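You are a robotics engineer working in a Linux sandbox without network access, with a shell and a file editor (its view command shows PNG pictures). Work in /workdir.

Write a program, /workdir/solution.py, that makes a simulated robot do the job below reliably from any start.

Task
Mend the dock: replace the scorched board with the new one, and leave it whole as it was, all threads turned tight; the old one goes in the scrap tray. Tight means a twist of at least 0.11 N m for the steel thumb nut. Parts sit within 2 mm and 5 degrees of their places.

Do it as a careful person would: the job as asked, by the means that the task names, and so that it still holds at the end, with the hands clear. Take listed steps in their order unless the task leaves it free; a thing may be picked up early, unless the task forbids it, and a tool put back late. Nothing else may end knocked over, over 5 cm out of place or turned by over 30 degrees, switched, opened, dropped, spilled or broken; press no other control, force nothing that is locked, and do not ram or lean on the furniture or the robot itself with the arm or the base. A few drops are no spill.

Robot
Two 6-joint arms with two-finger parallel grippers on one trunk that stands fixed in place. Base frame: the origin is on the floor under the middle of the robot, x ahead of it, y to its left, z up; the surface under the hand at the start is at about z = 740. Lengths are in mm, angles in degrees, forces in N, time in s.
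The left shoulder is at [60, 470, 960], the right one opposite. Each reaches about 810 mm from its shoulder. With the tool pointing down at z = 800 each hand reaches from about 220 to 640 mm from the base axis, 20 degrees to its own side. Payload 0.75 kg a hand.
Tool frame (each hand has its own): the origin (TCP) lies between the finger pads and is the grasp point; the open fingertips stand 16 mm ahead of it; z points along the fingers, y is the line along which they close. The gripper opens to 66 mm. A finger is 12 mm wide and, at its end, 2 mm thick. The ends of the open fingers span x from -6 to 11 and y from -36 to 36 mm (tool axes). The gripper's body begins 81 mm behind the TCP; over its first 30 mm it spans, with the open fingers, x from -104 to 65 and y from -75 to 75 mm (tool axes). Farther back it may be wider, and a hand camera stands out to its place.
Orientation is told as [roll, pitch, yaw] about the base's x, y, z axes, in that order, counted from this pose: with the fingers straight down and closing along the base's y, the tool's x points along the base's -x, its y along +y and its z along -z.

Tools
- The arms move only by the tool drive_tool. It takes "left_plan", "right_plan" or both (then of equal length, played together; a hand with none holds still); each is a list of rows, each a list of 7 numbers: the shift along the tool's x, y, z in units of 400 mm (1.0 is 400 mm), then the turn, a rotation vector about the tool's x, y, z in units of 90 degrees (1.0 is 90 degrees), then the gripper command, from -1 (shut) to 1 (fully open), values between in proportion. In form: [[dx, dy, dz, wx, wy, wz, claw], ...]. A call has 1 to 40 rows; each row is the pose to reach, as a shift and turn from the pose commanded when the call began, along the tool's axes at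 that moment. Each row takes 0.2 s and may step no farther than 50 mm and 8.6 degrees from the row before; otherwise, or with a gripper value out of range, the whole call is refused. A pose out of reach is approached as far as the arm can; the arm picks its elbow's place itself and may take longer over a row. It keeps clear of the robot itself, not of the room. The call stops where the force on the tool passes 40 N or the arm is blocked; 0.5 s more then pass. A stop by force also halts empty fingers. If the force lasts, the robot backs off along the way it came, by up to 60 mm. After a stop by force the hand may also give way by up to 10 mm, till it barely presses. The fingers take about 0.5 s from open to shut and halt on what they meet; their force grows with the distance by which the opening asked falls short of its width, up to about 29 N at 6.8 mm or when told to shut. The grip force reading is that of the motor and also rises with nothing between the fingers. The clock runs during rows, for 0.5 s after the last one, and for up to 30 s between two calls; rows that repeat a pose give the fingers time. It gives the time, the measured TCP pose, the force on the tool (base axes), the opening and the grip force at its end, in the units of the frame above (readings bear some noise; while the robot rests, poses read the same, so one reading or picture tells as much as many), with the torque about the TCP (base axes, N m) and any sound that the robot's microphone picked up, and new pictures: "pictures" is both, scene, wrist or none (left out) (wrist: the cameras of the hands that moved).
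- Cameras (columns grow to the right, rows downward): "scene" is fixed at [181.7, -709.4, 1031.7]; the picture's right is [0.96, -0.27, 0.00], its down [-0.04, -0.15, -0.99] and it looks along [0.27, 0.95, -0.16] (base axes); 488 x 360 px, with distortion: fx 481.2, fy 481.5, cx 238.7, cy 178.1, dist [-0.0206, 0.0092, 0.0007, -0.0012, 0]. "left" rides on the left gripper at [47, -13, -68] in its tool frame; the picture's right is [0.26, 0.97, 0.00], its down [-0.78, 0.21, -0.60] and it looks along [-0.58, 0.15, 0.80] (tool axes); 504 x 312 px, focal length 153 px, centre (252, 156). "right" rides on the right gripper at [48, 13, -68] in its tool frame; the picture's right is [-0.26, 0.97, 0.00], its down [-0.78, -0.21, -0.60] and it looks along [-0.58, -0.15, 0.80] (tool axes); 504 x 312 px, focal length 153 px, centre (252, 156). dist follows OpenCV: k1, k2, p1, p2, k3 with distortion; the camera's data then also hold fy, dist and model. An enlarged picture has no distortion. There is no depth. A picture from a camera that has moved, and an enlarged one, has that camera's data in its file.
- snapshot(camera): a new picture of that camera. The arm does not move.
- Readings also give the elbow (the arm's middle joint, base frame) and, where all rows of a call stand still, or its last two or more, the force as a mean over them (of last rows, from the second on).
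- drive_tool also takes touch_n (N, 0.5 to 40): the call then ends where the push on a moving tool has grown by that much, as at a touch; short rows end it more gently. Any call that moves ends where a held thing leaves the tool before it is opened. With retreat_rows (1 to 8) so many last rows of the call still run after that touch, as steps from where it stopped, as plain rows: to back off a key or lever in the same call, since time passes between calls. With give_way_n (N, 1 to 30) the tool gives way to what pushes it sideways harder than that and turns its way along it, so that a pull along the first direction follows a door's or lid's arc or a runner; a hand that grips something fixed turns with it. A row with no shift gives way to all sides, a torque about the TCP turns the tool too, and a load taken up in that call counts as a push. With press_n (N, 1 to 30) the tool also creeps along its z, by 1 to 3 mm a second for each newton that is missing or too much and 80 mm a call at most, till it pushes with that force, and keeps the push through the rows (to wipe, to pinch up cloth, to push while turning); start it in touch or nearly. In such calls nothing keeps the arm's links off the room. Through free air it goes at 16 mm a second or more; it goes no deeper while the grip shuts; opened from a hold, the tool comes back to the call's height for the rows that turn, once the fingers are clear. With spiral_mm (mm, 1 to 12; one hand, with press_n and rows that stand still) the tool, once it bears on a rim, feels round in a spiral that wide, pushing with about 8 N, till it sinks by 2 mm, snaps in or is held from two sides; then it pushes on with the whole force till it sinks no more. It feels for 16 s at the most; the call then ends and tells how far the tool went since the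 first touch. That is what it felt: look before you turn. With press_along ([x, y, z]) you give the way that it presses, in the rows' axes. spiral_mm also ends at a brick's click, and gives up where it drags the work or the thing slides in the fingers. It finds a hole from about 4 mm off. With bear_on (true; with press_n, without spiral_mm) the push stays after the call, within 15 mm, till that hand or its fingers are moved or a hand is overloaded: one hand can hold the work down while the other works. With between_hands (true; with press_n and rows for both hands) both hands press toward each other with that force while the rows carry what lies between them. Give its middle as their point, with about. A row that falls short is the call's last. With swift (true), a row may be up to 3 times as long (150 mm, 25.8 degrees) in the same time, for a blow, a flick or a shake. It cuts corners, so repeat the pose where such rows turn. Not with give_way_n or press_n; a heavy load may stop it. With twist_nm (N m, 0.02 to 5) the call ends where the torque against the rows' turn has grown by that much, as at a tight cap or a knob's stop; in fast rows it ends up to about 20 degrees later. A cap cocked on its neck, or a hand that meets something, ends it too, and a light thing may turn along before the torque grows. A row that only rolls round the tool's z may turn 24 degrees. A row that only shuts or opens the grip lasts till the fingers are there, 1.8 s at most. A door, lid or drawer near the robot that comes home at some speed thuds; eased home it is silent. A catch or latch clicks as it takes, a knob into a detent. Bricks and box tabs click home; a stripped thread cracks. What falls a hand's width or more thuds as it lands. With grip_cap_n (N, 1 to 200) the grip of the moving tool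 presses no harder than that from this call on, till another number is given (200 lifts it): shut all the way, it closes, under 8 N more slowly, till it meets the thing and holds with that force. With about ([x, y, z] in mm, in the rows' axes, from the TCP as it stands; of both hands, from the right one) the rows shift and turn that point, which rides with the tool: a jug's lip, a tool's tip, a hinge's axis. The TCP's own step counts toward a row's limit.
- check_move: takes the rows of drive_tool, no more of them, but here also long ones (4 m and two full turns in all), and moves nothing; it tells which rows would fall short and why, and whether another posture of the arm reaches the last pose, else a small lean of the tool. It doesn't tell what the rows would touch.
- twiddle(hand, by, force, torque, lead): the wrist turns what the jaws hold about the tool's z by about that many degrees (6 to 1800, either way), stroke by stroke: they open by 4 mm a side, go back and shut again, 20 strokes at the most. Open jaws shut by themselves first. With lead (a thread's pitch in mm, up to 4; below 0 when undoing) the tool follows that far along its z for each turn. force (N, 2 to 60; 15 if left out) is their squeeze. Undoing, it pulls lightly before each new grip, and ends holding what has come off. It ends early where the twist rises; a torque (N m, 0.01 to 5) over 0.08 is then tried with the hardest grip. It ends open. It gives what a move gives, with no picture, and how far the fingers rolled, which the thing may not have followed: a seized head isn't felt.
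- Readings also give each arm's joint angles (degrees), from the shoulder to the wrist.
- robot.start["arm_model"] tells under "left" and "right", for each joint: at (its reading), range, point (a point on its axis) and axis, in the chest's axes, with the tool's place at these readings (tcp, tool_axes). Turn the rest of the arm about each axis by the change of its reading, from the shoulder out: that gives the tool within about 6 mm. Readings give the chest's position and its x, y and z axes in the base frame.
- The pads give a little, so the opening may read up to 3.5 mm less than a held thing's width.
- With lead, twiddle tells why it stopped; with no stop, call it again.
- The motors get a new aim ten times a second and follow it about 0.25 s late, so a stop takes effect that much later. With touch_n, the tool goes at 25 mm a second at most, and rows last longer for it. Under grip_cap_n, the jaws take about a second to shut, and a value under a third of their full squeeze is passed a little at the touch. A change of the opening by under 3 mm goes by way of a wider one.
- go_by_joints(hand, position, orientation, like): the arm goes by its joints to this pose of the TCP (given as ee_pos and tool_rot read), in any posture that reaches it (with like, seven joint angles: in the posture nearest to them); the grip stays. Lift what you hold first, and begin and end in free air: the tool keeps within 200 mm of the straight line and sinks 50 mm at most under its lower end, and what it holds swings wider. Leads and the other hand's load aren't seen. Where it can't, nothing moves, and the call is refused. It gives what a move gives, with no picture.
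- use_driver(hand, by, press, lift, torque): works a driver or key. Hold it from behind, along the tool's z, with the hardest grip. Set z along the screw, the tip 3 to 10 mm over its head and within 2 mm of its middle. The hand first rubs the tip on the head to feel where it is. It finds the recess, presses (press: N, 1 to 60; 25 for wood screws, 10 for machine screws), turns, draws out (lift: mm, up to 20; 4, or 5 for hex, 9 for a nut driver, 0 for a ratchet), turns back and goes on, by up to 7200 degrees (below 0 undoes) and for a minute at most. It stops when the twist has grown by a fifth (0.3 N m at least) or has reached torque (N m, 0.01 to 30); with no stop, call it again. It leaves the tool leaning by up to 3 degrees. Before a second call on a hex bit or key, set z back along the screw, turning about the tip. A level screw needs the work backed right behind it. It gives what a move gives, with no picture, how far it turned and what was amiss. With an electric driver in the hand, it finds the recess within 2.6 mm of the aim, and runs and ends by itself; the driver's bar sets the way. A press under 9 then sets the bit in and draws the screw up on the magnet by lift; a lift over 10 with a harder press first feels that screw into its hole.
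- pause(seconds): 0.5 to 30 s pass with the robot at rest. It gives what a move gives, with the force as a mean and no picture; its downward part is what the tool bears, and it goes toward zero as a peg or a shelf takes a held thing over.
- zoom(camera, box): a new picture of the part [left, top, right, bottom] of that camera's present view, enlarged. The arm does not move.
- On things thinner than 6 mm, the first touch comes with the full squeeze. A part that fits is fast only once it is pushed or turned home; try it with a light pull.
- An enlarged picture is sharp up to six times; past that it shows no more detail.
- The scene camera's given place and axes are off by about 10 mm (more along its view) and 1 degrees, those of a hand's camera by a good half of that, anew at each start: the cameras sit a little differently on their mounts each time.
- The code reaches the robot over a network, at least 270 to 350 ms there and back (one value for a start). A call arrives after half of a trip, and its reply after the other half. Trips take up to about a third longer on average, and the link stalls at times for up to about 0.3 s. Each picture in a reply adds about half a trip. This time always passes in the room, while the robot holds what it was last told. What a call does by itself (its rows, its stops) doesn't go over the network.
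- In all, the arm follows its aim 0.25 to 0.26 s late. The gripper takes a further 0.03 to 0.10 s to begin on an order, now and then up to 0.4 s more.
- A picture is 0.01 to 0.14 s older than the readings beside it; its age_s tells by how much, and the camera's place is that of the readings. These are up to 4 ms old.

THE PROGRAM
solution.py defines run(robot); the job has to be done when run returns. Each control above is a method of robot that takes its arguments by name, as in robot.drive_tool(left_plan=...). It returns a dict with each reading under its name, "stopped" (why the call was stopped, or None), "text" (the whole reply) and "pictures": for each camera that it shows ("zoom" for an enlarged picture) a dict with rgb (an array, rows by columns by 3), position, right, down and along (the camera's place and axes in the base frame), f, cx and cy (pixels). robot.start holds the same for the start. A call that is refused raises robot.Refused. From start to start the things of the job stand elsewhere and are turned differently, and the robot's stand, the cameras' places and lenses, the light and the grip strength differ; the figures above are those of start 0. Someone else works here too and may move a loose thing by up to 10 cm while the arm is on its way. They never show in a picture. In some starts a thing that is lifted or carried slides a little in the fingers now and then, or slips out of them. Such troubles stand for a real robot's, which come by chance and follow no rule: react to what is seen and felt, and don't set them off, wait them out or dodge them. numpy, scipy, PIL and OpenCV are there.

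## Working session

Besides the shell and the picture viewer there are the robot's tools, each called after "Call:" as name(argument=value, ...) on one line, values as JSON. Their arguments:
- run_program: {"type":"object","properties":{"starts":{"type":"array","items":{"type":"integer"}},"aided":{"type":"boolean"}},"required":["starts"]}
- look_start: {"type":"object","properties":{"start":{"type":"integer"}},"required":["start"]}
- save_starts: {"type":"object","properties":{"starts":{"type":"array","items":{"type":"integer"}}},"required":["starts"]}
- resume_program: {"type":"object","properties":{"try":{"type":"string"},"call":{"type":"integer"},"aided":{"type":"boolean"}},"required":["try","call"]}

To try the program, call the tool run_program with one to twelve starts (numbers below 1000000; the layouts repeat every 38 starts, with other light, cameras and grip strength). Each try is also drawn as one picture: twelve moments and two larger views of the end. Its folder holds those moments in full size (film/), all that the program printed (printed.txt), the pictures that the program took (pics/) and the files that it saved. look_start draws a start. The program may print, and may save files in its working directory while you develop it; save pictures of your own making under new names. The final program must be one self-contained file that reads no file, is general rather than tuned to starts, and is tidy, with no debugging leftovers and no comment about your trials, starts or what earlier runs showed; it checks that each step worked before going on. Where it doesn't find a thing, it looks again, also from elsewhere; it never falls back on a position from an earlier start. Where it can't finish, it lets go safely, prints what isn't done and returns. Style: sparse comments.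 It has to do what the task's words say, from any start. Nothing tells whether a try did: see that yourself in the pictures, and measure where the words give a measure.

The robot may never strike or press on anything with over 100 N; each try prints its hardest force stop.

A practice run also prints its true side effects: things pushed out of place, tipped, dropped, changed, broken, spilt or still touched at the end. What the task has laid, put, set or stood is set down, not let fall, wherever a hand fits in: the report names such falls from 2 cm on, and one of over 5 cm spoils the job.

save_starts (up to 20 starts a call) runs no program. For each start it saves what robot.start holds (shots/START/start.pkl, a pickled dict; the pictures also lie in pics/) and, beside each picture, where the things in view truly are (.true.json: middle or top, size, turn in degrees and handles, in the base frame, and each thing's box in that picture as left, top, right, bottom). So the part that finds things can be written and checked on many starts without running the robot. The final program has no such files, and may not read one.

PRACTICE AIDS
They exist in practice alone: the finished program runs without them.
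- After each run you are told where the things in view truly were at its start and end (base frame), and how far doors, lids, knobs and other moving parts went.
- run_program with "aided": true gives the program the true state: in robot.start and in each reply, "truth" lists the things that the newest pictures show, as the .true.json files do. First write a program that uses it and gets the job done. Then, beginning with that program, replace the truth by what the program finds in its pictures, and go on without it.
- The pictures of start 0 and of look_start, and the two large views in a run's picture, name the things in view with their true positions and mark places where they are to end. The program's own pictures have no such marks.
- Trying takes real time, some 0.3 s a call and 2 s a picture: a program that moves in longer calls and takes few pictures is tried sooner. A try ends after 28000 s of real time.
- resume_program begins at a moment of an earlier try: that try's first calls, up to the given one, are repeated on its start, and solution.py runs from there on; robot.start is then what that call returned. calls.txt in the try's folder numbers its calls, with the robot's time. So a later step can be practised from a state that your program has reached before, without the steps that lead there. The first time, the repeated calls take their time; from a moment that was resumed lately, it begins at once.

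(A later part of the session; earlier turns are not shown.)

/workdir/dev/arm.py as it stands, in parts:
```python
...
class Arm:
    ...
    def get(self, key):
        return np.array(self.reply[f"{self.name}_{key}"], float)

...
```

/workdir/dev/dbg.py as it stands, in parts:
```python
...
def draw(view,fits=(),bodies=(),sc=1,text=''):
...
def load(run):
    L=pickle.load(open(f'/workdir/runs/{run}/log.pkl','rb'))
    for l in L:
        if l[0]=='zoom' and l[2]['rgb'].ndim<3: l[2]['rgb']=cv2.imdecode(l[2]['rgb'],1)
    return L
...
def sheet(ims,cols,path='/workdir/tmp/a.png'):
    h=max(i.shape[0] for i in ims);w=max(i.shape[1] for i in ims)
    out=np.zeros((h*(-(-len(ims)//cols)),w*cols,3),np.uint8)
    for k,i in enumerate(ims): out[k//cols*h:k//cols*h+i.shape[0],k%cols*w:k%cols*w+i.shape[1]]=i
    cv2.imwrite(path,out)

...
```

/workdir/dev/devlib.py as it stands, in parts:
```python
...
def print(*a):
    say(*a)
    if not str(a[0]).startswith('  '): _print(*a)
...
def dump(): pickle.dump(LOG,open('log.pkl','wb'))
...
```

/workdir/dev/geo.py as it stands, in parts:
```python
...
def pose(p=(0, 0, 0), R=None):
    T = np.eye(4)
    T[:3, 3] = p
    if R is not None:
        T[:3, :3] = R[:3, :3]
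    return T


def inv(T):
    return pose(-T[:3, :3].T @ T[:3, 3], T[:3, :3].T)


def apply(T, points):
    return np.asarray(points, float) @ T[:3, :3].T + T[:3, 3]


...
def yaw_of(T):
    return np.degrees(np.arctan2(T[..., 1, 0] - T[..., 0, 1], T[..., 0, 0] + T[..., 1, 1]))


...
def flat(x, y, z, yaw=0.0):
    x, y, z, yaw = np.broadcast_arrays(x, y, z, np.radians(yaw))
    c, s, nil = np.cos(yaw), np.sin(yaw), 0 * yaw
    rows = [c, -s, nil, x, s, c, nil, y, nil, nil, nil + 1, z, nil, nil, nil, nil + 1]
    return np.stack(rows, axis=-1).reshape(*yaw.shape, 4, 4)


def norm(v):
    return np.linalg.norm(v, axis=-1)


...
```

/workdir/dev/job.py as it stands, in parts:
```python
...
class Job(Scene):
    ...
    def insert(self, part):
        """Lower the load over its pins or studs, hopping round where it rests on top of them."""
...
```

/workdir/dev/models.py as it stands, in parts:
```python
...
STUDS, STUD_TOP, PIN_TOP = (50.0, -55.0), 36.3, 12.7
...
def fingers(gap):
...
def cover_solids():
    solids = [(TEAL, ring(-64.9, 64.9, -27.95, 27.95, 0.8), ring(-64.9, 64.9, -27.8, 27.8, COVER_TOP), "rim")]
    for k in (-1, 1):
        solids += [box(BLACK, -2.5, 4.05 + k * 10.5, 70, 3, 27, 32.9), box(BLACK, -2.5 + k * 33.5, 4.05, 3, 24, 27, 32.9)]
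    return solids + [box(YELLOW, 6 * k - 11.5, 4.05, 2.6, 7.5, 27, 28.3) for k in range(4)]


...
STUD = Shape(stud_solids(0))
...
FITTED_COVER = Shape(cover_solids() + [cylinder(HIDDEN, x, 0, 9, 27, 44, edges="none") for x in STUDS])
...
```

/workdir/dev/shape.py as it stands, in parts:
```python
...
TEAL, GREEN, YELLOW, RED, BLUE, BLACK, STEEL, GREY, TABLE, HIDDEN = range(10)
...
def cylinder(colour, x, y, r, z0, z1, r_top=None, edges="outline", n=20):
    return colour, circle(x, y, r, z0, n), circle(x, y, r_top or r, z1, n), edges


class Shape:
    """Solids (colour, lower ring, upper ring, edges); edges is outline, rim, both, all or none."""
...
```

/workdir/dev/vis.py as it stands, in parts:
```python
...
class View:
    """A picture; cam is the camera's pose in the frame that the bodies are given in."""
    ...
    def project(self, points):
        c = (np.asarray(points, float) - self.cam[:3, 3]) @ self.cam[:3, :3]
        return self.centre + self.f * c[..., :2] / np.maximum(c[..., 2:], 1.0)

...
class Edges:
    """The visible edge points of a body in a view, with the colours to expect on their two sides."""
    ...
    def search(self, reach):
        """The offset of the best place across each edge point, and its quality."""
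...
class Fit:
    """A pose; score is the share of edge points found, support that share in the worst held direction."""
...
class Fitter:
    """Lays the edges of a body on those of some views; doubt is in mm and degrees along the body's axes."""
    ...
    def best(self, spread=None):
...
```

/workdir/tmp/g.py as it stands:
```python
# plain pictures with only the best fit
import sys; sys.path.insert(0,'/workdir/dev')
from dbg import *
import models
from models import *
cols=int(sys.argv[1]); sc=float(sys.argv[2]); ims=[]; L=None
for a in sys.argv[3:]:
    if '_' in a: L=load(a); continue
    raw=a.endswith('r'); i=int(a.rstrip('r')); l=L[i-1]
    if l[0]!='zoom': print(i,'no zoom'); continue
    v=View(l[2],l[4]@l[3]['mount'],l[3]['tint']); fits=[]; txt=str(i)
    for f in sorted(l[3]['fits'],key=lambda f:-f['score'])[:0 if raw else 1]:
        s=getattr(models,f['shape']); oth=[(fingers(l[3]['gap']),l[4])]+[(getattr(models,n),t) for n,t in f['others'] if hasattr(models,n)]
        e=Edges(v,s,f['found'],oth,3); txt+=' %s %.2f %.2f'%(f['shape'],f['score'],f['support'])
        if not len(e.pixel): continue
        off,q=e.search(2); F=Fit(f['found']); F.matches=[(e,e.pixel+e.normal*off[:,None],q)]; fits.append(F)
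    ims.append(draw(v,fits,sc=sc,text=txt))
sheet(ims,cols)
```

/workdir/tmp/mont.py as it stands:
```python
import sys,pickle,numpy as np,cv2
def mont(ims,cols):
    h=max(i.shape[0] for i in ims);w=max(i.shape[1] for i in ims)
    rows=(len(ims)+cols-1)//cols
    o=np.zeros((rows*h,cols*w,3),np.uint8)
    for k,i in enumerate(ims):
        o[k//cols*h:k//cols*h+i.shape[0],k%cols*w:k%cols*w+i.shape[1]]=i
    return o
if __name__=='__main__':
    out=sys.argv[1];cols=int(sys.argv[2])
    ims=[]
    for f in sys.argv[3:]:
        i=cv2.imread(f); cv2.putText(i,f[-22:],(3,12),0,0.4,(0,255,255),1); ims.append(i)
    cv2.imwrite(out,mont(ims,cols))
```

```bash
cd /workdir/dev; cat > ../tmp/ds.py <<'E'
# gather fits by shape into tmp/ds_SHAPE.pkl
import sys,pickle,os
out={}
for run in sys.argv[1:]:
    L=pickle.load(open(f'/workdir/runs/{run}/log.pkl','rb'))
    for i,l in enumerate(L):
        if l[0]!='zoom': continue
        if run=='043_start140' and i>660: break
        seen=set()
        for f in l[3]['fits']:
            if f['spread'] is not None or f['shape'] in seen: continue
            seen.add(f['shape'])
            out.setdefault(f['shape'],{})[run,i+1]=dict(f,pic=l[2],hand=l[4],mount=l[3]['mount'],tint=l[3]['tint'],gap=l[3]['gap'],truth=l[3]['truth'],arm=l[1])
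for k,v in out.items():
    p=f'/workdir/tmp/ds_{k}.pkl'; d=pickle.load(open(p,'rb')) if os.path.exists(p) else {}
    d.update(v); pickle.dump(d,open(p,'wb')); print(k,len(d))
E
python3 ../tmp/ds.py 027_start0 030_start0 039_start19 039_start9 040_start15 040_start19 040_start35 040_start9 043_start119 043_start129 043_start133 043_start140 043_start148 043_start150 024_start22
cat > ../tmp/dl.py <<'E'
import sys; sys.path.insert(0,'/workdir/dev')
from dbg import *
import models
from models import *
def ds(k): return pickle.load(open(f'/workdir/tmp/ds_{k}.pkl','rb'))
def view(d,k=None):
    p=dict(d['pic']); p['rgb']=cv2.imdecode(p['rgb'],1)
    return View(p,d['hand']@d['mount'],d['tint'],k or d.get('gain',1))
def others(d):
    return [(fingers(d['gap']),d['hand'])]+[(getattr(models,n),t) for n,t in d['others'] if hasattr(models,n)]
def show(v,s,T,oth,txt,sc=1.01):
    e=Edges(v,s,T,oth,3); F=Fit(T)
    if len(e.pixel):
        off,q=e.search(2); F.matches=[(e,e.pixel+e.normal*off[:,None],q)]
    return draw(v,[F],sc=sc*v.gain,text=txt)
E
cat > ../tmp/v1.py <<'E'
from dl import *
D=ds('FITTED_COVER'); ims=[]
for k,d in D.items():
    m=(2*d['score']+d['support'])/3; mv=(d['found']-d['T'])[:3,3]
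    if m<0.9 and d['doubt'][2]<10:
        print(k,'%.2f'%m,mv,d['doubt'],'h %.0f gap %.0f'%(d['hand'][2,3],d['gap']))
        if abs(mv[2])>1 or m<.85: ims.append(show(view(d),FITTED_COVER,d['found'],others(d),'%s %d %.2f dz %.1f'%(*k,m,mv[2])))
print(len(ims)); sheet(ims[::max(1,len(ims)//12)][:12],3)
E
cd ../tmp; python3 v1.py
```

```text
NEW_BOARD 136
BASE 101
COVER 90
NUT 352
FITTED_COVER 233
STUD 18
OLD_BOARD 40
TRAY 28
('039_start19', 18) 0.87 [-2.89  0.1   0.37] [12.  12.   6.   1.5  1.5  5. ] h 856 gap 66
('039_start19', 150) 0.75 [-0.24 -2.45  0.22] (4, 4, 4, 2, 3, 1.5) h 811 gap 13
('040_start15', 152) 0.89 [ 0.52 -0.51  0.02] (4, 4, 4, 2, 3, 1.5) h 803 gap 13
('040_start19', 18) 0.77 [-1.9   0.55  0.25] [12.  12.   6.   1.5  1.5  5. ] h 856 gap 66
('040_start19', 161) 0.88 [ 0.17 -0.58 -0.34] (4, 4, 4, 2, 3, 1.5) h 806 gap 13
('040_start19', 185) 0.80 [ 0.04 -0.44  0.51] [6.   6.   3.   0.6  0.6  2.25] h 829 gap 22
('040_start35', 313) 0.82 [-0.28 -0.41  0.18] [6.   6.   3.   0.6  0.6  2.25] h 804 gap 66
('040_start35', 316) 0.81 [ 0.04  0.23 -0.1 ] [4.  4.  2.  0.4 0.4 1.5] h 796 gap 66
('040_start9', 49) 0.85 [-0.46 -0.54 -0.21] [6.   6.   3.   0.6  0.6  2.25] h 828 gap 22
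('040_start9', 131) 0.90 [ 0.15 -0.29 -0.21] [4.  4.  2.  0.4 0.4 1.5] h 812 gap 22
('040_start9', 151) 0.77 [-0.34 -0.29  0.35] (4, 4, 4, 2, 3, 1.5) h 805 gap 13
('040_start9', 310) 0.83 [-0.19  0.04  0.12] [4.  4.  2.  0.4 0.4 1.5] h 796 gap 66
('040_start9', 669) 0.85 [ 2.06 -0.24  0.67] [6.   6.   3.   0.6  0.6  2.25] h 830 gap 14
('043_start119', 184) 0.89 [-2.68  1.56 -0.72] [12.  12.   6.   1.5  1.5  5. ] h 850 gap 22
('043_start119', 659) 0.88 [0.49 2.74 0.01] [4.  4.  2.  0.4 0.4 1.5] h 807 gap 22
('043_start129', 51) 0.89 [-0.48 -2.23 -2.26] [12.  12.   6.   1.5  1.5  5. ] h 850 gap 22
('043_start129', 54) 0.87 [4.6 1.4 2. ] [6.   6.   3.   0.6  0.6  2.25] h 828 gap 22
('043_start129', 179) 0.82 [ 0.76 -0.1  -0.38] (4, 4, 4, 2, 3, 1.5) h 806 gap 13
('043_start129', 725) 0.88 [ 5.1  -3.73  2.36] [6.   6.   3.   0.6  0.6  2.25] h 832 gap 14
('043_start129', 758) 0.82 [2.38 0.04 1.68] [6.   6.   3.   0.6  0.6  2.25] h 830 gap 22
('043_start129', 794) 0.83 [-1.19 -2.39  0.66] [6.   6.   3.   0.6  0.6  2.25] h 832 gap 13
('043_start129', 890) 0.89 [ 0.76 -0.52 -1.84] [4.  4.  2.  0.4 0.4 1.5] h 811 gap 21
('043_start133', 18) 0.80 [-1.49  1.46 -0.16] [12.  12.   6.   1.5  1.5  5. ] h 854 gap 66
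('043_start133', 168) 0.86 [ 0.36  0.04 -0.16] (4, 4, 4, 2, 3, 1.5) h 806 gap 13
('043_start133', 281) 0.87 [-0.19  0.12 -0.19] [4.  4.  2.  0.4 0.4 1.5] h 811 gap 22
('043_start133', 695) 0.86 [ 0.52  1.87 -0.01] [4.  4.  2.  0.4 0.4 1.5] h 810 gap 22
('043_start140', 273) 0.83 [-2.45  4.2   2.98] [4.  4.  2.  0.4 0.4 1.5] h 808 gap 22
('043_start140', 318) 0.85 [ 0.33 -0.24  0.27] [4.  4.  2.  0.4 0.4 1.5] h 809 gap 22
('043_start140', 362) 0.88 [-0.02  0.19 -0.11] [4.  4.  2.  0.4 0.4 1.5] h 809 gap 22
('043_start140', 399) 0.87 [-0.29 -0.31  0.48] [4.  4.  2.  0.4 0.4 1.5] h 807 gap 22
('043_start140', 407) 0.80 [-0.29  2.75  3.  ] [6.   6.   3.   0.6  0.6  2.25] h 828 gap 22
('043_start140', 469) 0.87 [ 0.23  0.54 -0.01] [4.  4.  2.  0.4 0.4 1.5] h 811 gap 22
('043_start140', 521) 0.88 [ 0.18 -0.27  0.21] [4.  4.  2.  0.4 0.4 1.5] h 810 gap 22
('043_start140', 557) 0.88 [ 0.13 -0.34 -0.34] [4.  4.  2.  0.4 0.4 1.5] h 811 gap 22
('043_start140', 602) 0.87 [-0.2   0.8   0.26] [4.  4.  2.  0.4 0.4 1.5] h 810 gap 22
('043_start140', 657) 0.86 [-1.9   2.79  1.16] [4.  4.  2.  0.4 0.4 1.5] h 810 gap 22
('043_start148', 52) 0.79 [-0.39  0.15 -0.03] [6.   6.   3.   0.6  0.6  2.25] h 827 gap 22
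('043_start148', 141) 0.69 [-0.75 -0.77  0.41] [4.  4.  2.  0.4 0.4 1.5] h 812 gap 22
('043_start148', 164) 0.62 [-2.53 -3.98  4.46] (4, 4, 4, 2, 3, 1.5) h 808 gap 13
('043_start148', 276) 0.89 [-0.97 -0.93 -0.2 ] [4.  4.  2.  0.4 0.4 1.5] h 811 gap 22
('043_start150', 270) 0.86 [ 0.17 -1.06  0.07] [4.  4.  2.  0.4 0.4 1.5] h 812 gap 22
('043_start150', 317) 0.87 [-0.14  0.11  0.03] [4.  4.  2.  0.4 0.4 1.5] h 798 gap 66
('043_start150', 495) 0.88 [0.84 0.32 0.52] [6.   6.   3.   0.6  0.6  2.25] h 832 gap 14
('043_start150', 613) 0.73 [0.96 2.17 0.49] [6.   6.   3.   0.6  0.6  2.25] h 832 gap 14
24
```

View /workdir/tmp/a.png

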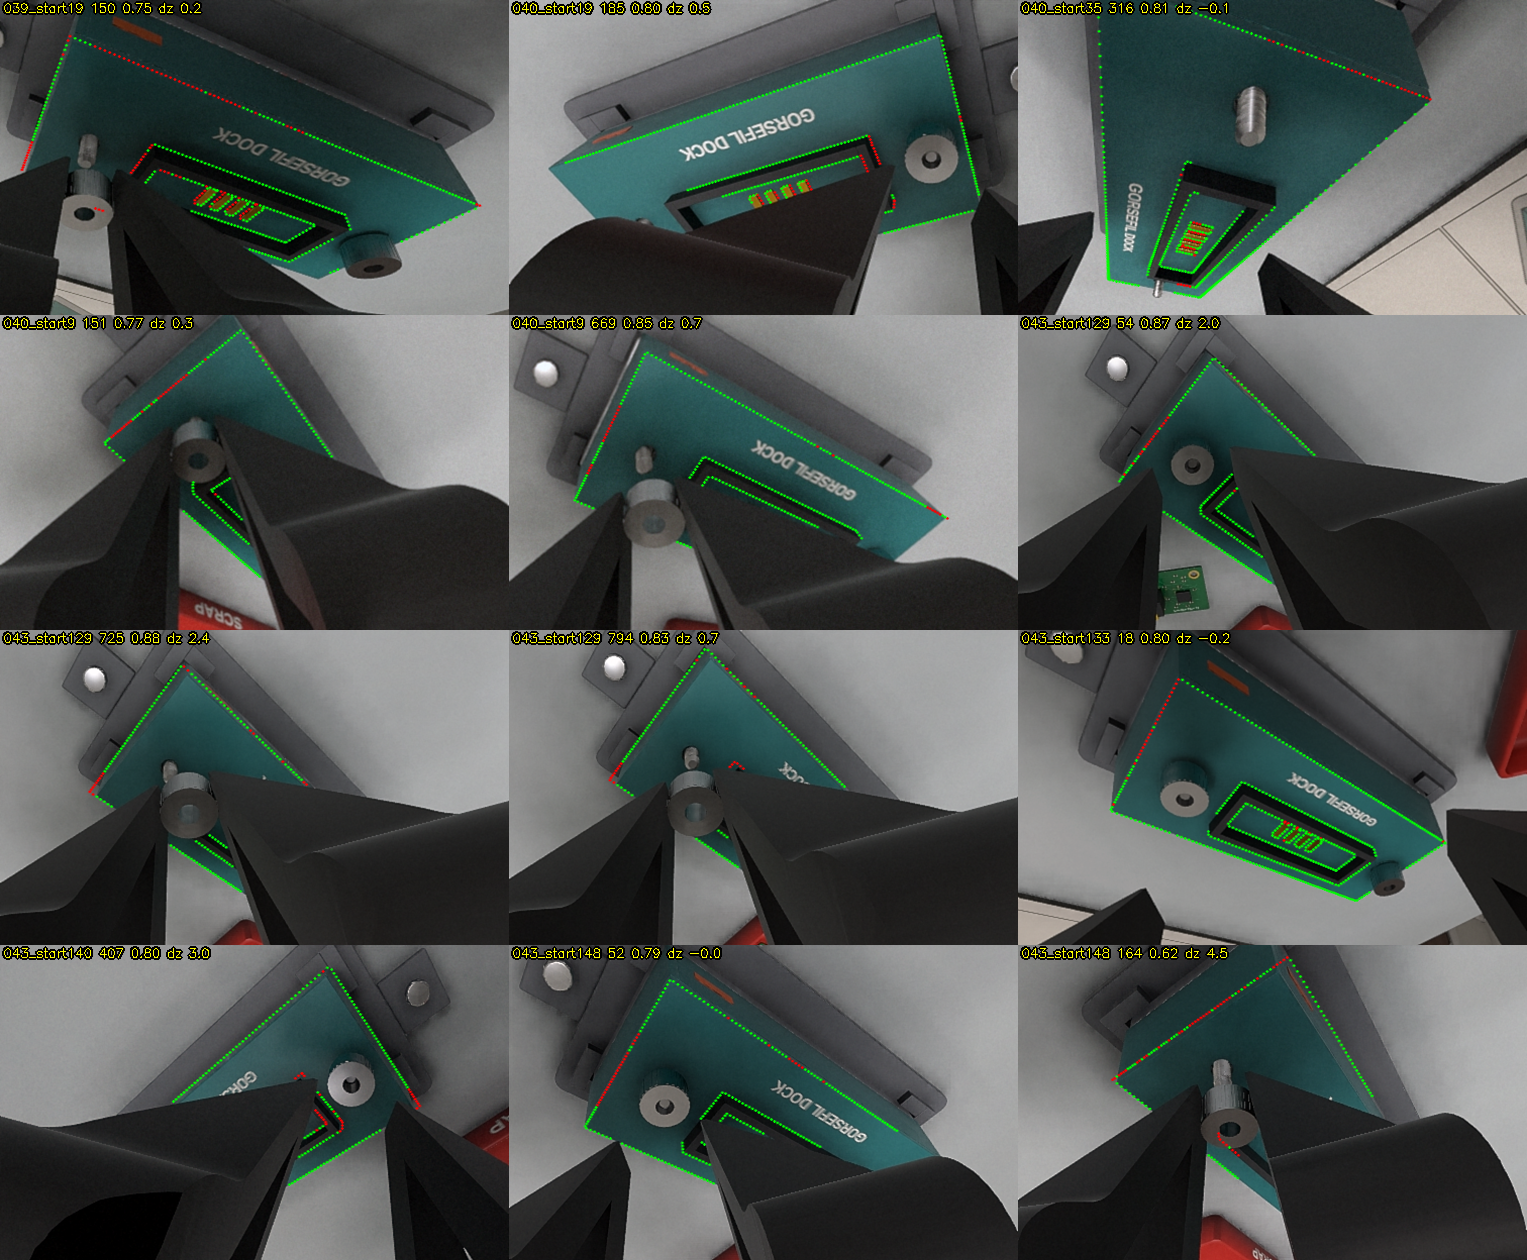

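```bash
cd /workdir/tmp; cat > v2.py <<'E'
from dl import *
import multiprocessing as mp
cv2.setNumThreads(1)
D=ds('FITTED_COVER')
def mk(edges,blocks=True):
    s=cover_solids(); s[0]=(*s[0][:3],edges)
    return Shape(s+[cylinder(HIDDEN, x, 0, 9, 27, 44, edges="none") for x in STUDS])
S=mk('both')
def one(k):
    d=D[k]; v=view(d); F=Fitter([v],[S],d['T'],others(d),d['doubt']).best()
    return k,F.T,F.merit
if __name__=='__main__':
    R=mp.Pool(2).map(one,list(D)); ims=[]
    for k,T,m2 in R:
        d=D[k]; m=(2*d['score']+d['support'])/3; mv=(d['found']-d['T'])[:3,3]; mv2=(T-d['T'])[:3,3]
        if m2<0.8 or norm(mv-mv2)>0.6:
            print(k,'%.2f>%.2f'%(m,m2),mv,mv2); ims.append(show(view(d),S,T,others(d),'%s %d %.2f dz %.1f'%(*k,m2,mv2[2])))
    print(np.mean([r[2] for r in R]),len(ims)); sheet(ims[::max(1,len(ims)//12)][:12],3)
E
OMP_NUM_THREADS=1 python3 v2.py
```

```text
('027_start0', 614) 0.94>0.71 [ 0.54  0.03 -0.48] [ 0.26  0.13 -0.12]
('039_start19', 18) 0.87>0.79 [-2.89  0.1   0.37] [-1.94  0.87 -0.49]
('039_start19', 150) 0.75>0.87 [-0.24 -2.45  0.22] [ 0.97 -1.09 -0.95]
('040_start15', 49) 0.98>0.95 [4.56 0.46 1.48] [5.24 0.69 0.21]
('040_start9', 16) 0.99>0.97 [ 0.08  0.12 -0.71] [ 0.44  0.4  -1.23]
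('040_start9', 49) 0.85>0.76 [-0.46 -0.54 -0.21] [-0.36 -0.62 -0.36]
('040_start9', 131) 0.90>0.79 [ 0.15 -0.29 -0.21] [ 0.28 -0.38 -0.34]
('040_start9', 151) 0.77>0.85 [-0.34 -0.29  0.35] [ 0.82 -0.16 -0.76]
('043_start119', 184) 0.89>0.88 [-2.68  1.56 -0.72] [-2.33  1.1  -1.39]
('043_start119', 659) 0.88>0.89 [0.49 2.74 0.01] [ 0.27 -0.06  0.15]
('043_start129', 18) 0.99>0.86 [-1.4   0.29 -0.05] [-0.96  0.59 -0.56]
('043_start129', 35) 1.00>0.97 [ 0.13 -0.07  2.62] [ 0.48 -0.35  2.13]
('043_start129', 54) 0.87>0.87 [4.6 1.4 2. ] [5.66 1.89 0.19]
('043_start129', 138) 0.92>0.87 [ 0.07  0.31 -1.14] [ 0.5   0.36 -1.83]
('043_start129', 205) 0.94>0.77 [-1.27 -0.23 -0.29] [-1.3  -0.15 -0.27]
('043_start129', 292) 0.91>0.75 [-0.49  3.97 -0.3 ] [-0.87  1.   -0.13]
('043_start129', 725) 0.88>0.76 [ 5.1  -3.73  2.36] [ 6.43 -0.84  0.46]
('043_start129', 758) 0.82>0.90 [2.38 0.04 1.68] [3.15 0.43 0.18]
('043_start129', 794) 0.83>0.90 [-1.19 -2.39  0.66] [ 0.22  0.76 -1.39]
('043_start133', 192) 0.92>0.82 [ 0.75  0.71 -1.15] [ 0.36 -0.75 -0.82]
('043_start133', 281) 0.87>0.87 [-0.19  0.12 -0.19] [-0.59 -2.58  0.16]
('043_start133', 695) 0.86>0.68 [ 0.52  1.87 -0.01] [0.36 1.87 0.17]
('043_start140', 18) 1.00>0.99 [-0.12 -0.06 -0.01] [ 0.3   0.23 -0.54]
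('043_start140', 187) 0.96>0.78 [ 2.65 -0.98 -0.43] [ 2.4  -0.87 -0.21]
('043_start140', 273) 0.83>0.82 [-2.45  4.2   2.98] [-0.46  0.25  0.31]
('043_start140', 318) 0.85>0.68 [ 0.33 -0.24  0.27] [ 0.5  -3.15  0.22]
('043_start140', 362) 0.88>0.66 [-0.02  0.19 -0.11] [ 0.16 -2.7  -0.18]
('043_start140', 399) 0.87>0.85 [-0.29 -0.31  0.48] [ 1.65 -3.31 -2.18]
('043_start140', 407) 0.80>0.85 [-0.29  2.75  3.  ] [ 1.81  0.28 -0.61]
('043_start140', 469) 0.87>0.76 [ 0.23  0.54 -0.01] [ 2.03 -2.36 -2.54]
('043_start140', 521) 0.88>0.84 [ 0.18 -0.27  0.21] [ 1.95 -3.12 -2.29]
('043_start140', 557) 0.88>0.90 [ 0.13 -0.34 -0.34] [ 1.97 -3.07 -2.99]
('043_start140', 602) 0.87>0.82 [-0.2   0.8   0.26] [ 1.64 -2.23 -2.32]
('043_start140', 657) 0.86>0.88 [-1.9   2.79  1.16] [ 0.39 -0.01 -2.01]
('043_start148', 141) 0.69>0.76 [-0.75 -0.77  0.41] [-0.24 -0.69 -0.11]
('043_start148', 164) 0.62>0.64 [-2.53 -3.98  4.46] [ 1.69  0.59 -1.1 ]
('043_start150', 19) 0.99>0.97 [-0.1  -0.08  5.93] [0.25 0.19 5.5 ]
('043_start150', 36) 0.99>0.96 [ 0.08  0.   -1.23] [ 1.9   0.   -2.08]
('043_start150', 185) 0.91>0.79 [-0.04 -0.13 -0.61] [-0.1  -0.05 -0.56]
('043_start150', 495) 0.88>0.38 [0.84 0.32 0.52] [-0.25 -0.11 -0.46]
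('043_start150', 613) 0.73>0.62 [0.96 2.17 0.49] [ 0.9  -0.53  0.97]
('024_start22', 20) 0.90>0.95 [-2.21  0.03  0.1 ] [-0.65  0.19  0.42]
0.9174578361700532 42
```

View /workdir/tmp/a.png

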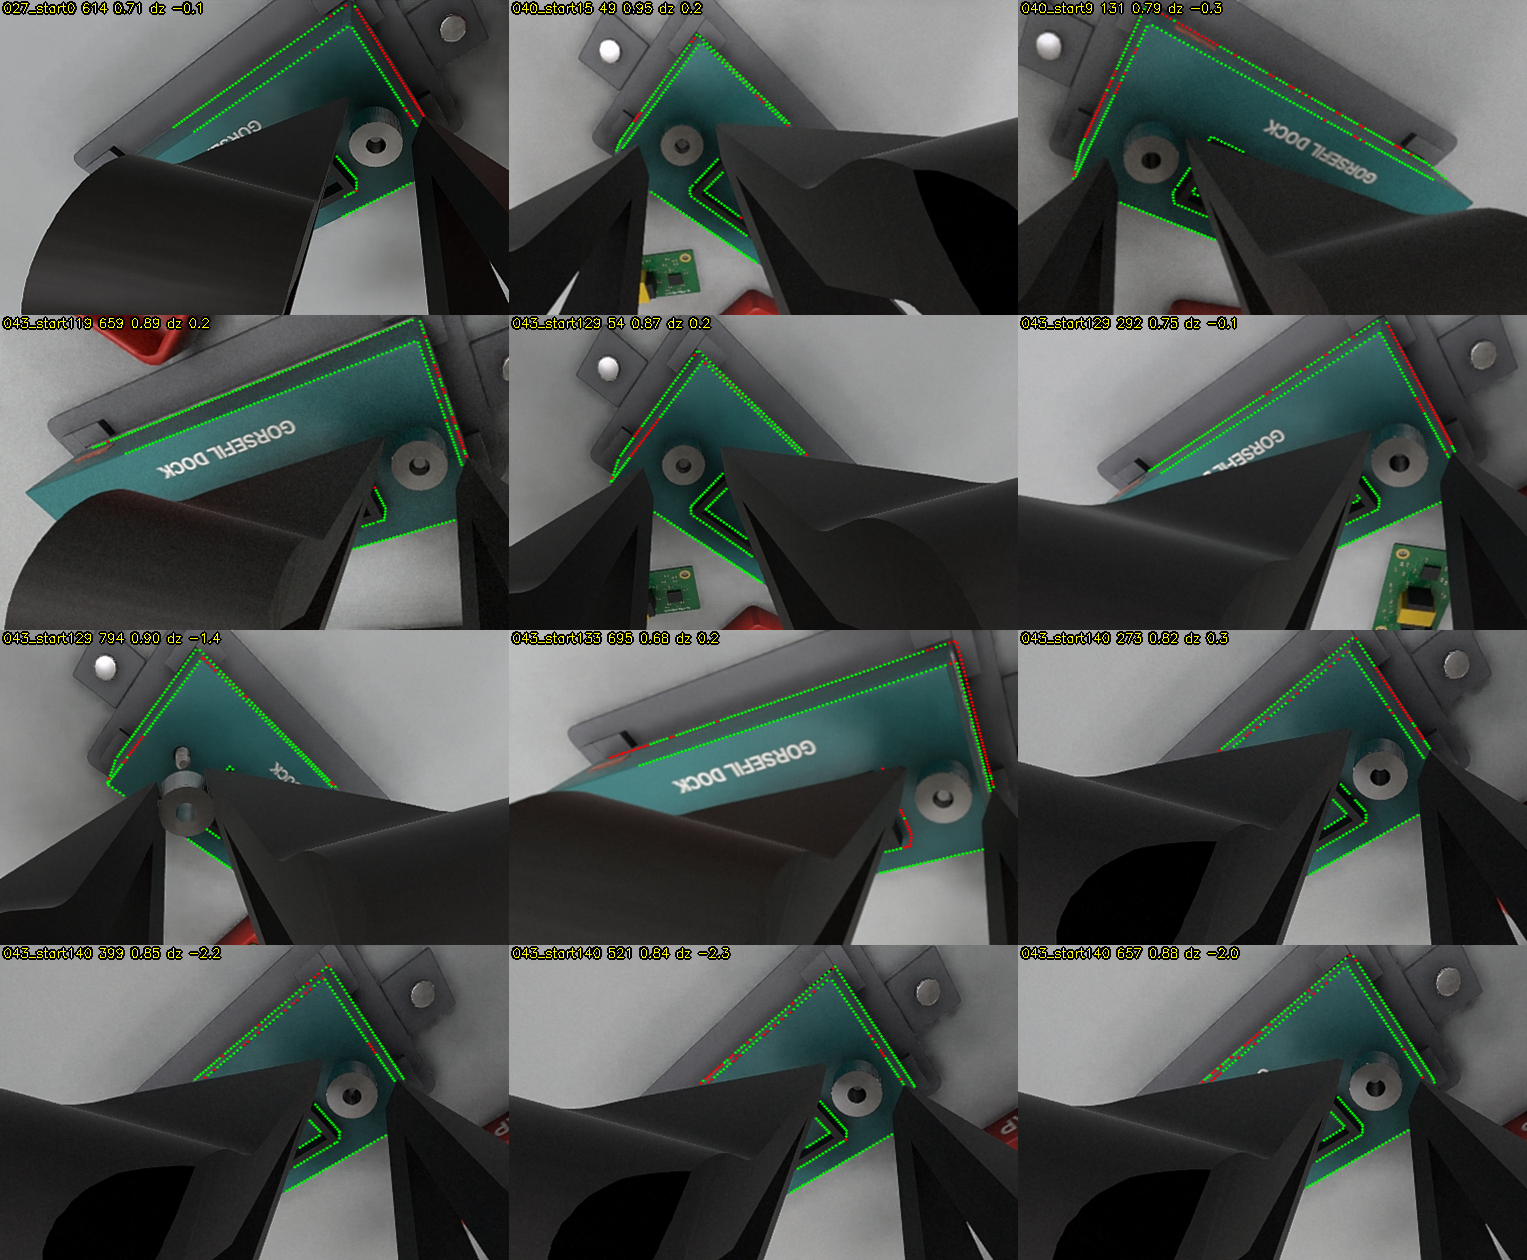

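```bash
cd /workdir/tmp; cat > v3.py <<'E'
from dl import *
D=ds('STUD'); ims=[]
for k,d in D.items():
    m=(2*d['score']+d['support'])/3; mv=(d['found']-d['T'])[:3,3]
    v=view(d); im=show(v,STUD,d['found'],others(d),'')
    c=(v.project(apply(d['found'],(0,0,31)))*v.gain).astype(int)
    im=cv2.copyMakeBorder(im,120,120,120,120,0)[c[1]:c[1]+240,c[0]:c[0]+240].copy()
    cv2.putText(im,'%s %d %.2f g%d'%(k[0][:3]+k[0][9:],k[1],m,v.gain),(3,12),0,0.42,(0,255,255),1); ims.append(im)
sheet(ims,6)
C=ds('FITTED_COVER'); N=ds('NUT')
for run in sorted({k[0] for k in C}):
    out=[]
    for k,d in N.items():
        if k[0]!=run or d['gap']<16 or d['found'][2,3]<770 or d['score']<.7: continue
        vs=[c for j,c in C.items() if j[0]==run and j[1]<k[1] and c['doubt'][0]==12 and c['arm']==d['arm'] and k[1]-j[1]<140]
        if not vs: continue
        c=vs[-1]
        L=globals().setdefault('L'+run,None) or pickle.load(open(f'/workdir/runs/{run}/log.pkl','rb')); globals()['L'+run]=L
        j=[j for j in C if C[j] is c][0]
        r0,r1=L[j[1]-1][3]['reading'],L[k[1]-1][3]['reading']
        h0=flat(0,0,0,yaw_of(c['found']))@inv(c['found'])@c['hand']
        h1=pose(h0[:3,3]+(r1-r0)[:3,3],h0[:3,:3]@r0[:3,:3].T@r1[:3,:3])
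        n=h1@inv(d['hand'])@d['found']
        out.append('%d:%.1f'%(k[1],n[2,3]-27))
    print(run,*out)
E
python3 v3.py
```

```text
024_start22
027_start0
039_start19 51:-0.1 137:4.5
039_start9 51:-0.0 135:3.9
040_start15 52:1.4 134:4.9 180:-0.3 272:4.7
040_start19 51:-0.0 139:4.7 188:0.2 276:4.9
040_start35 49:0.2 138:4.9 185:0.2 269:4.9
040_start9 52:-0.3 132:4.5 179:-0.0 266:4.5
043_start119 57:-0.2 146:4.7 190:-0.2 279:4.3
043_start129 57:2.0 139:4.7 158:4.8 208:-0.2 293:4.6 891:-0.0
043_start133 57:0.3 146:5.3 195:-1.1 282:4.0
043_start140 57:-0.1 141:4.8 190:-0.4 274:4.6 319:4.6 410:4.7 470:4.7 522:5.1 614:3.7 658:5.1
043_start148 55:-0.1 142:4.8 193:0.4 277:5.2
043_start150 59:-0.1 142:4.4 188:-0.5 271:4.5
```

View /workdir/tmp/a.png

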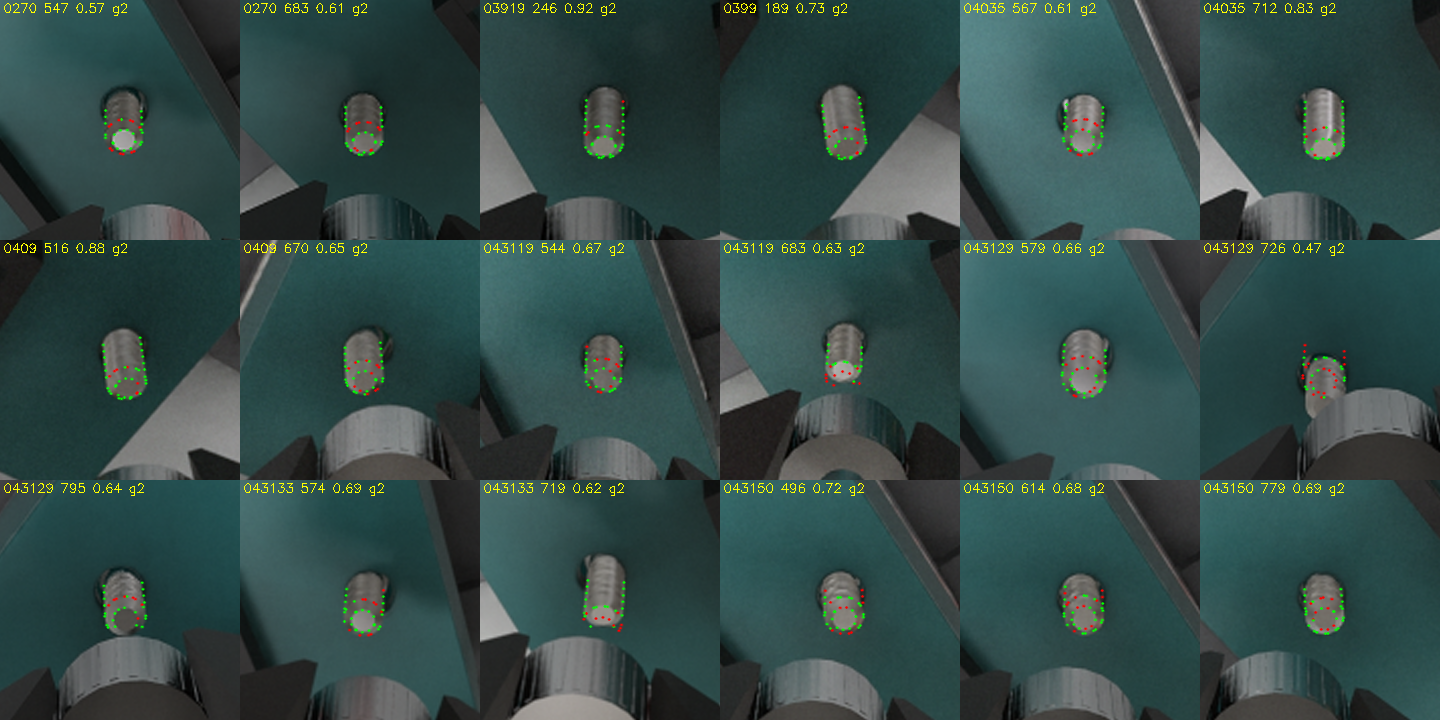

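```bash
cd /workdir/tmp; cat > v4.py <<'E'
from dl import *
D=ds('STUD'); ims=[]
for k,d in list(D.items()):
    v=view(d,1); c=(v.project(apply(d['found'],(0,0,32)))).astype(int)
    im=cv2.copyMakeBorder(draw(v),50,50,50,50,0)[c[1]:c[1]+100,c[0]+10:c[0]+90]
    ims.append(cv2.resize(im,None,fx=3,fy=3,interpolation=cv2.INTER_CUBIC))
sheet(ims,6)
E
python3 v4.py; cp a.png b.png; cd ../dev;  python3 ../tmp/g.py 3 1.01 043_start129 51 202 755 043_start133 51 189 043_start140 184
```

```text
(no output)
```

View /workdir/tmp/b.png

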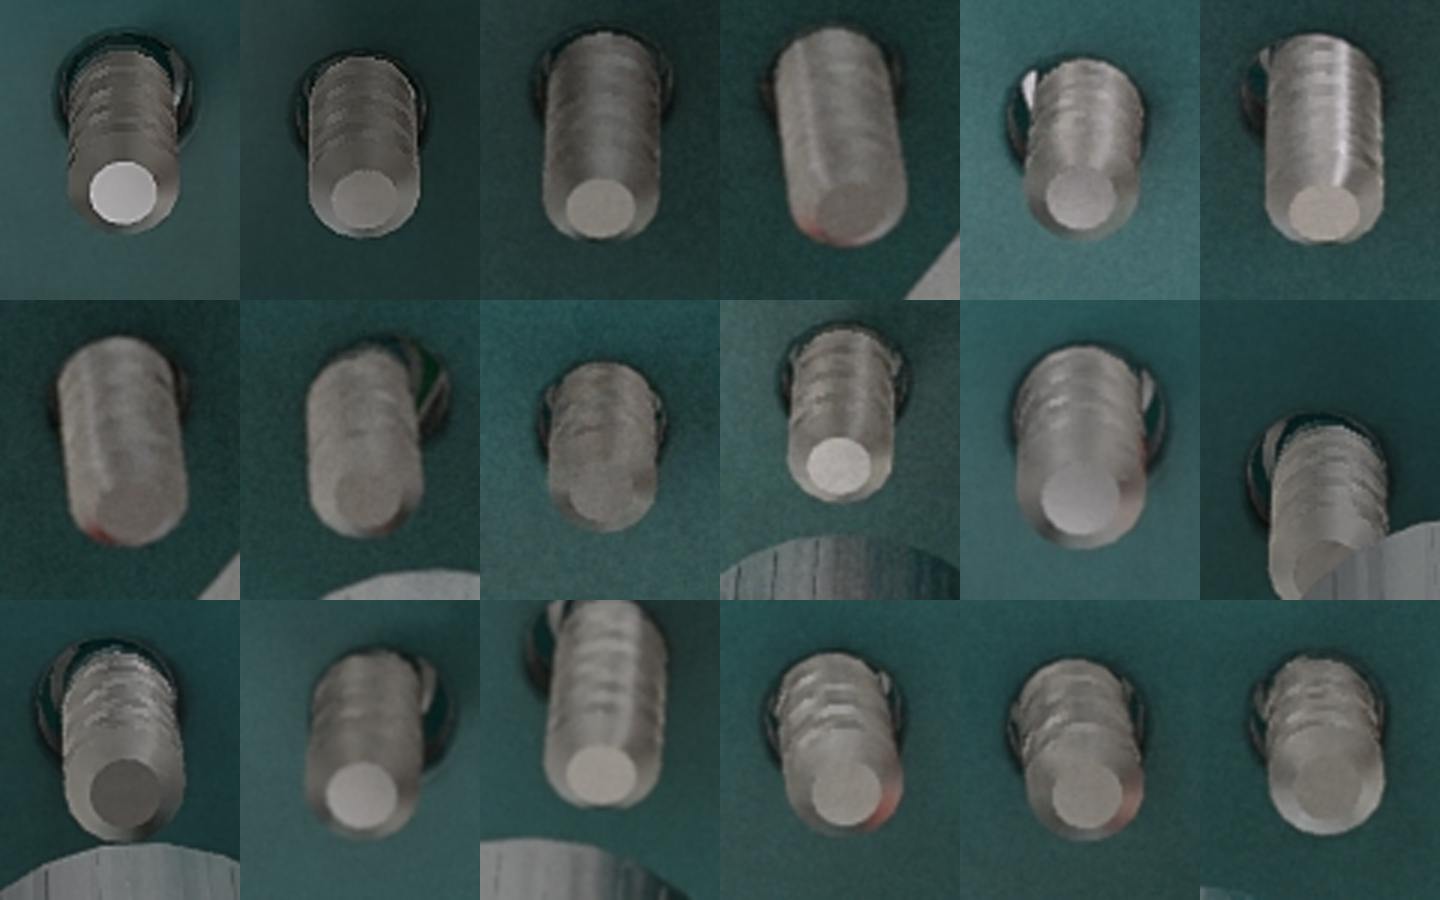

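View /workdir/tmp/a.png

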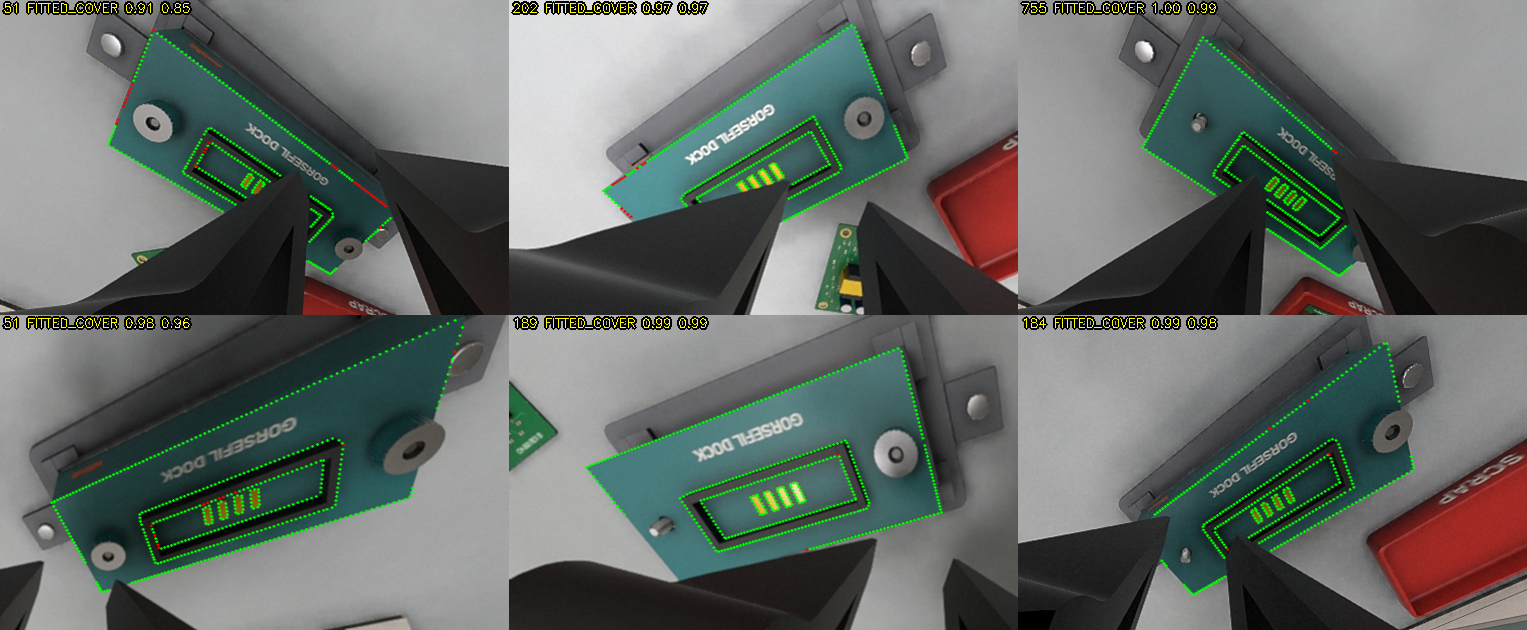

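```bash
cd /workdir/tmp; cat > v5.py <<'E'
from dl import *
for run in '040_start15 040_start35 040_start9 043_start119 043_start129 043_start133 043_start148 043_start150'.split():
    L=pickle.load(open(f'/workdir/runs/{run}/log.pkl','rb')); last=None; out={'left':[],'right':[]}
    for i,l in enumerate(L):
        if l[0]!='zoom': continue
        fs=[f for f in l[3]['fits'] if f['spread'] is None and f['score']>.9 and f['found'][2,3]<760]
        if not fs: continue
        f=fs[0]
        if last and last[0]==f['shape'] and last[1]==l[1] and i-last[3]<6:
            d=(l[3]['reading']-last[2])[:3,3]; p=(f['found']-f['T'])[:3,3]
            if norm(d[:2])>45: out[l[1]].append('%.1f/%.1f(%d,%d)'%(np.degrees(np.cross(d,p)[2]/norm(d[:2])**2),np.degrees(d[:2]@p[:2]/norm(d[:2])**2),norm(d[:2]),d[2]))
        last=(f['shape'],l[1],l[3]['reading'],i)
    for k,v in out.items(): print(run,k,*v)
E
python3 v5.py
```

```text
040_start15 left
040_start15 right 3.8/0.9(67,-25) 4.7/-0.0(48,-44)
040_start35 left 2.8/1.0(47,-24)
040_start35 right 1.7/-0.1(58,-98)
040_start9 left
040_start9 right
043_start119 left
043_start119 right 0.9/-0.5(61,-98)
043_start129 left
043_start129 right 3.5/0.9(75,-25) -0.2/-0.2(77,-93)
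043_start133 left 2.2/-0.7(46,-41)
043_start133 right
043_start148 left -0.9/-0.4(46,-97) -1.1/-1.7(46,-39)
043_start148 right
043_start150 left 0.2/-0.0(49,-21)
043_start150 right
```

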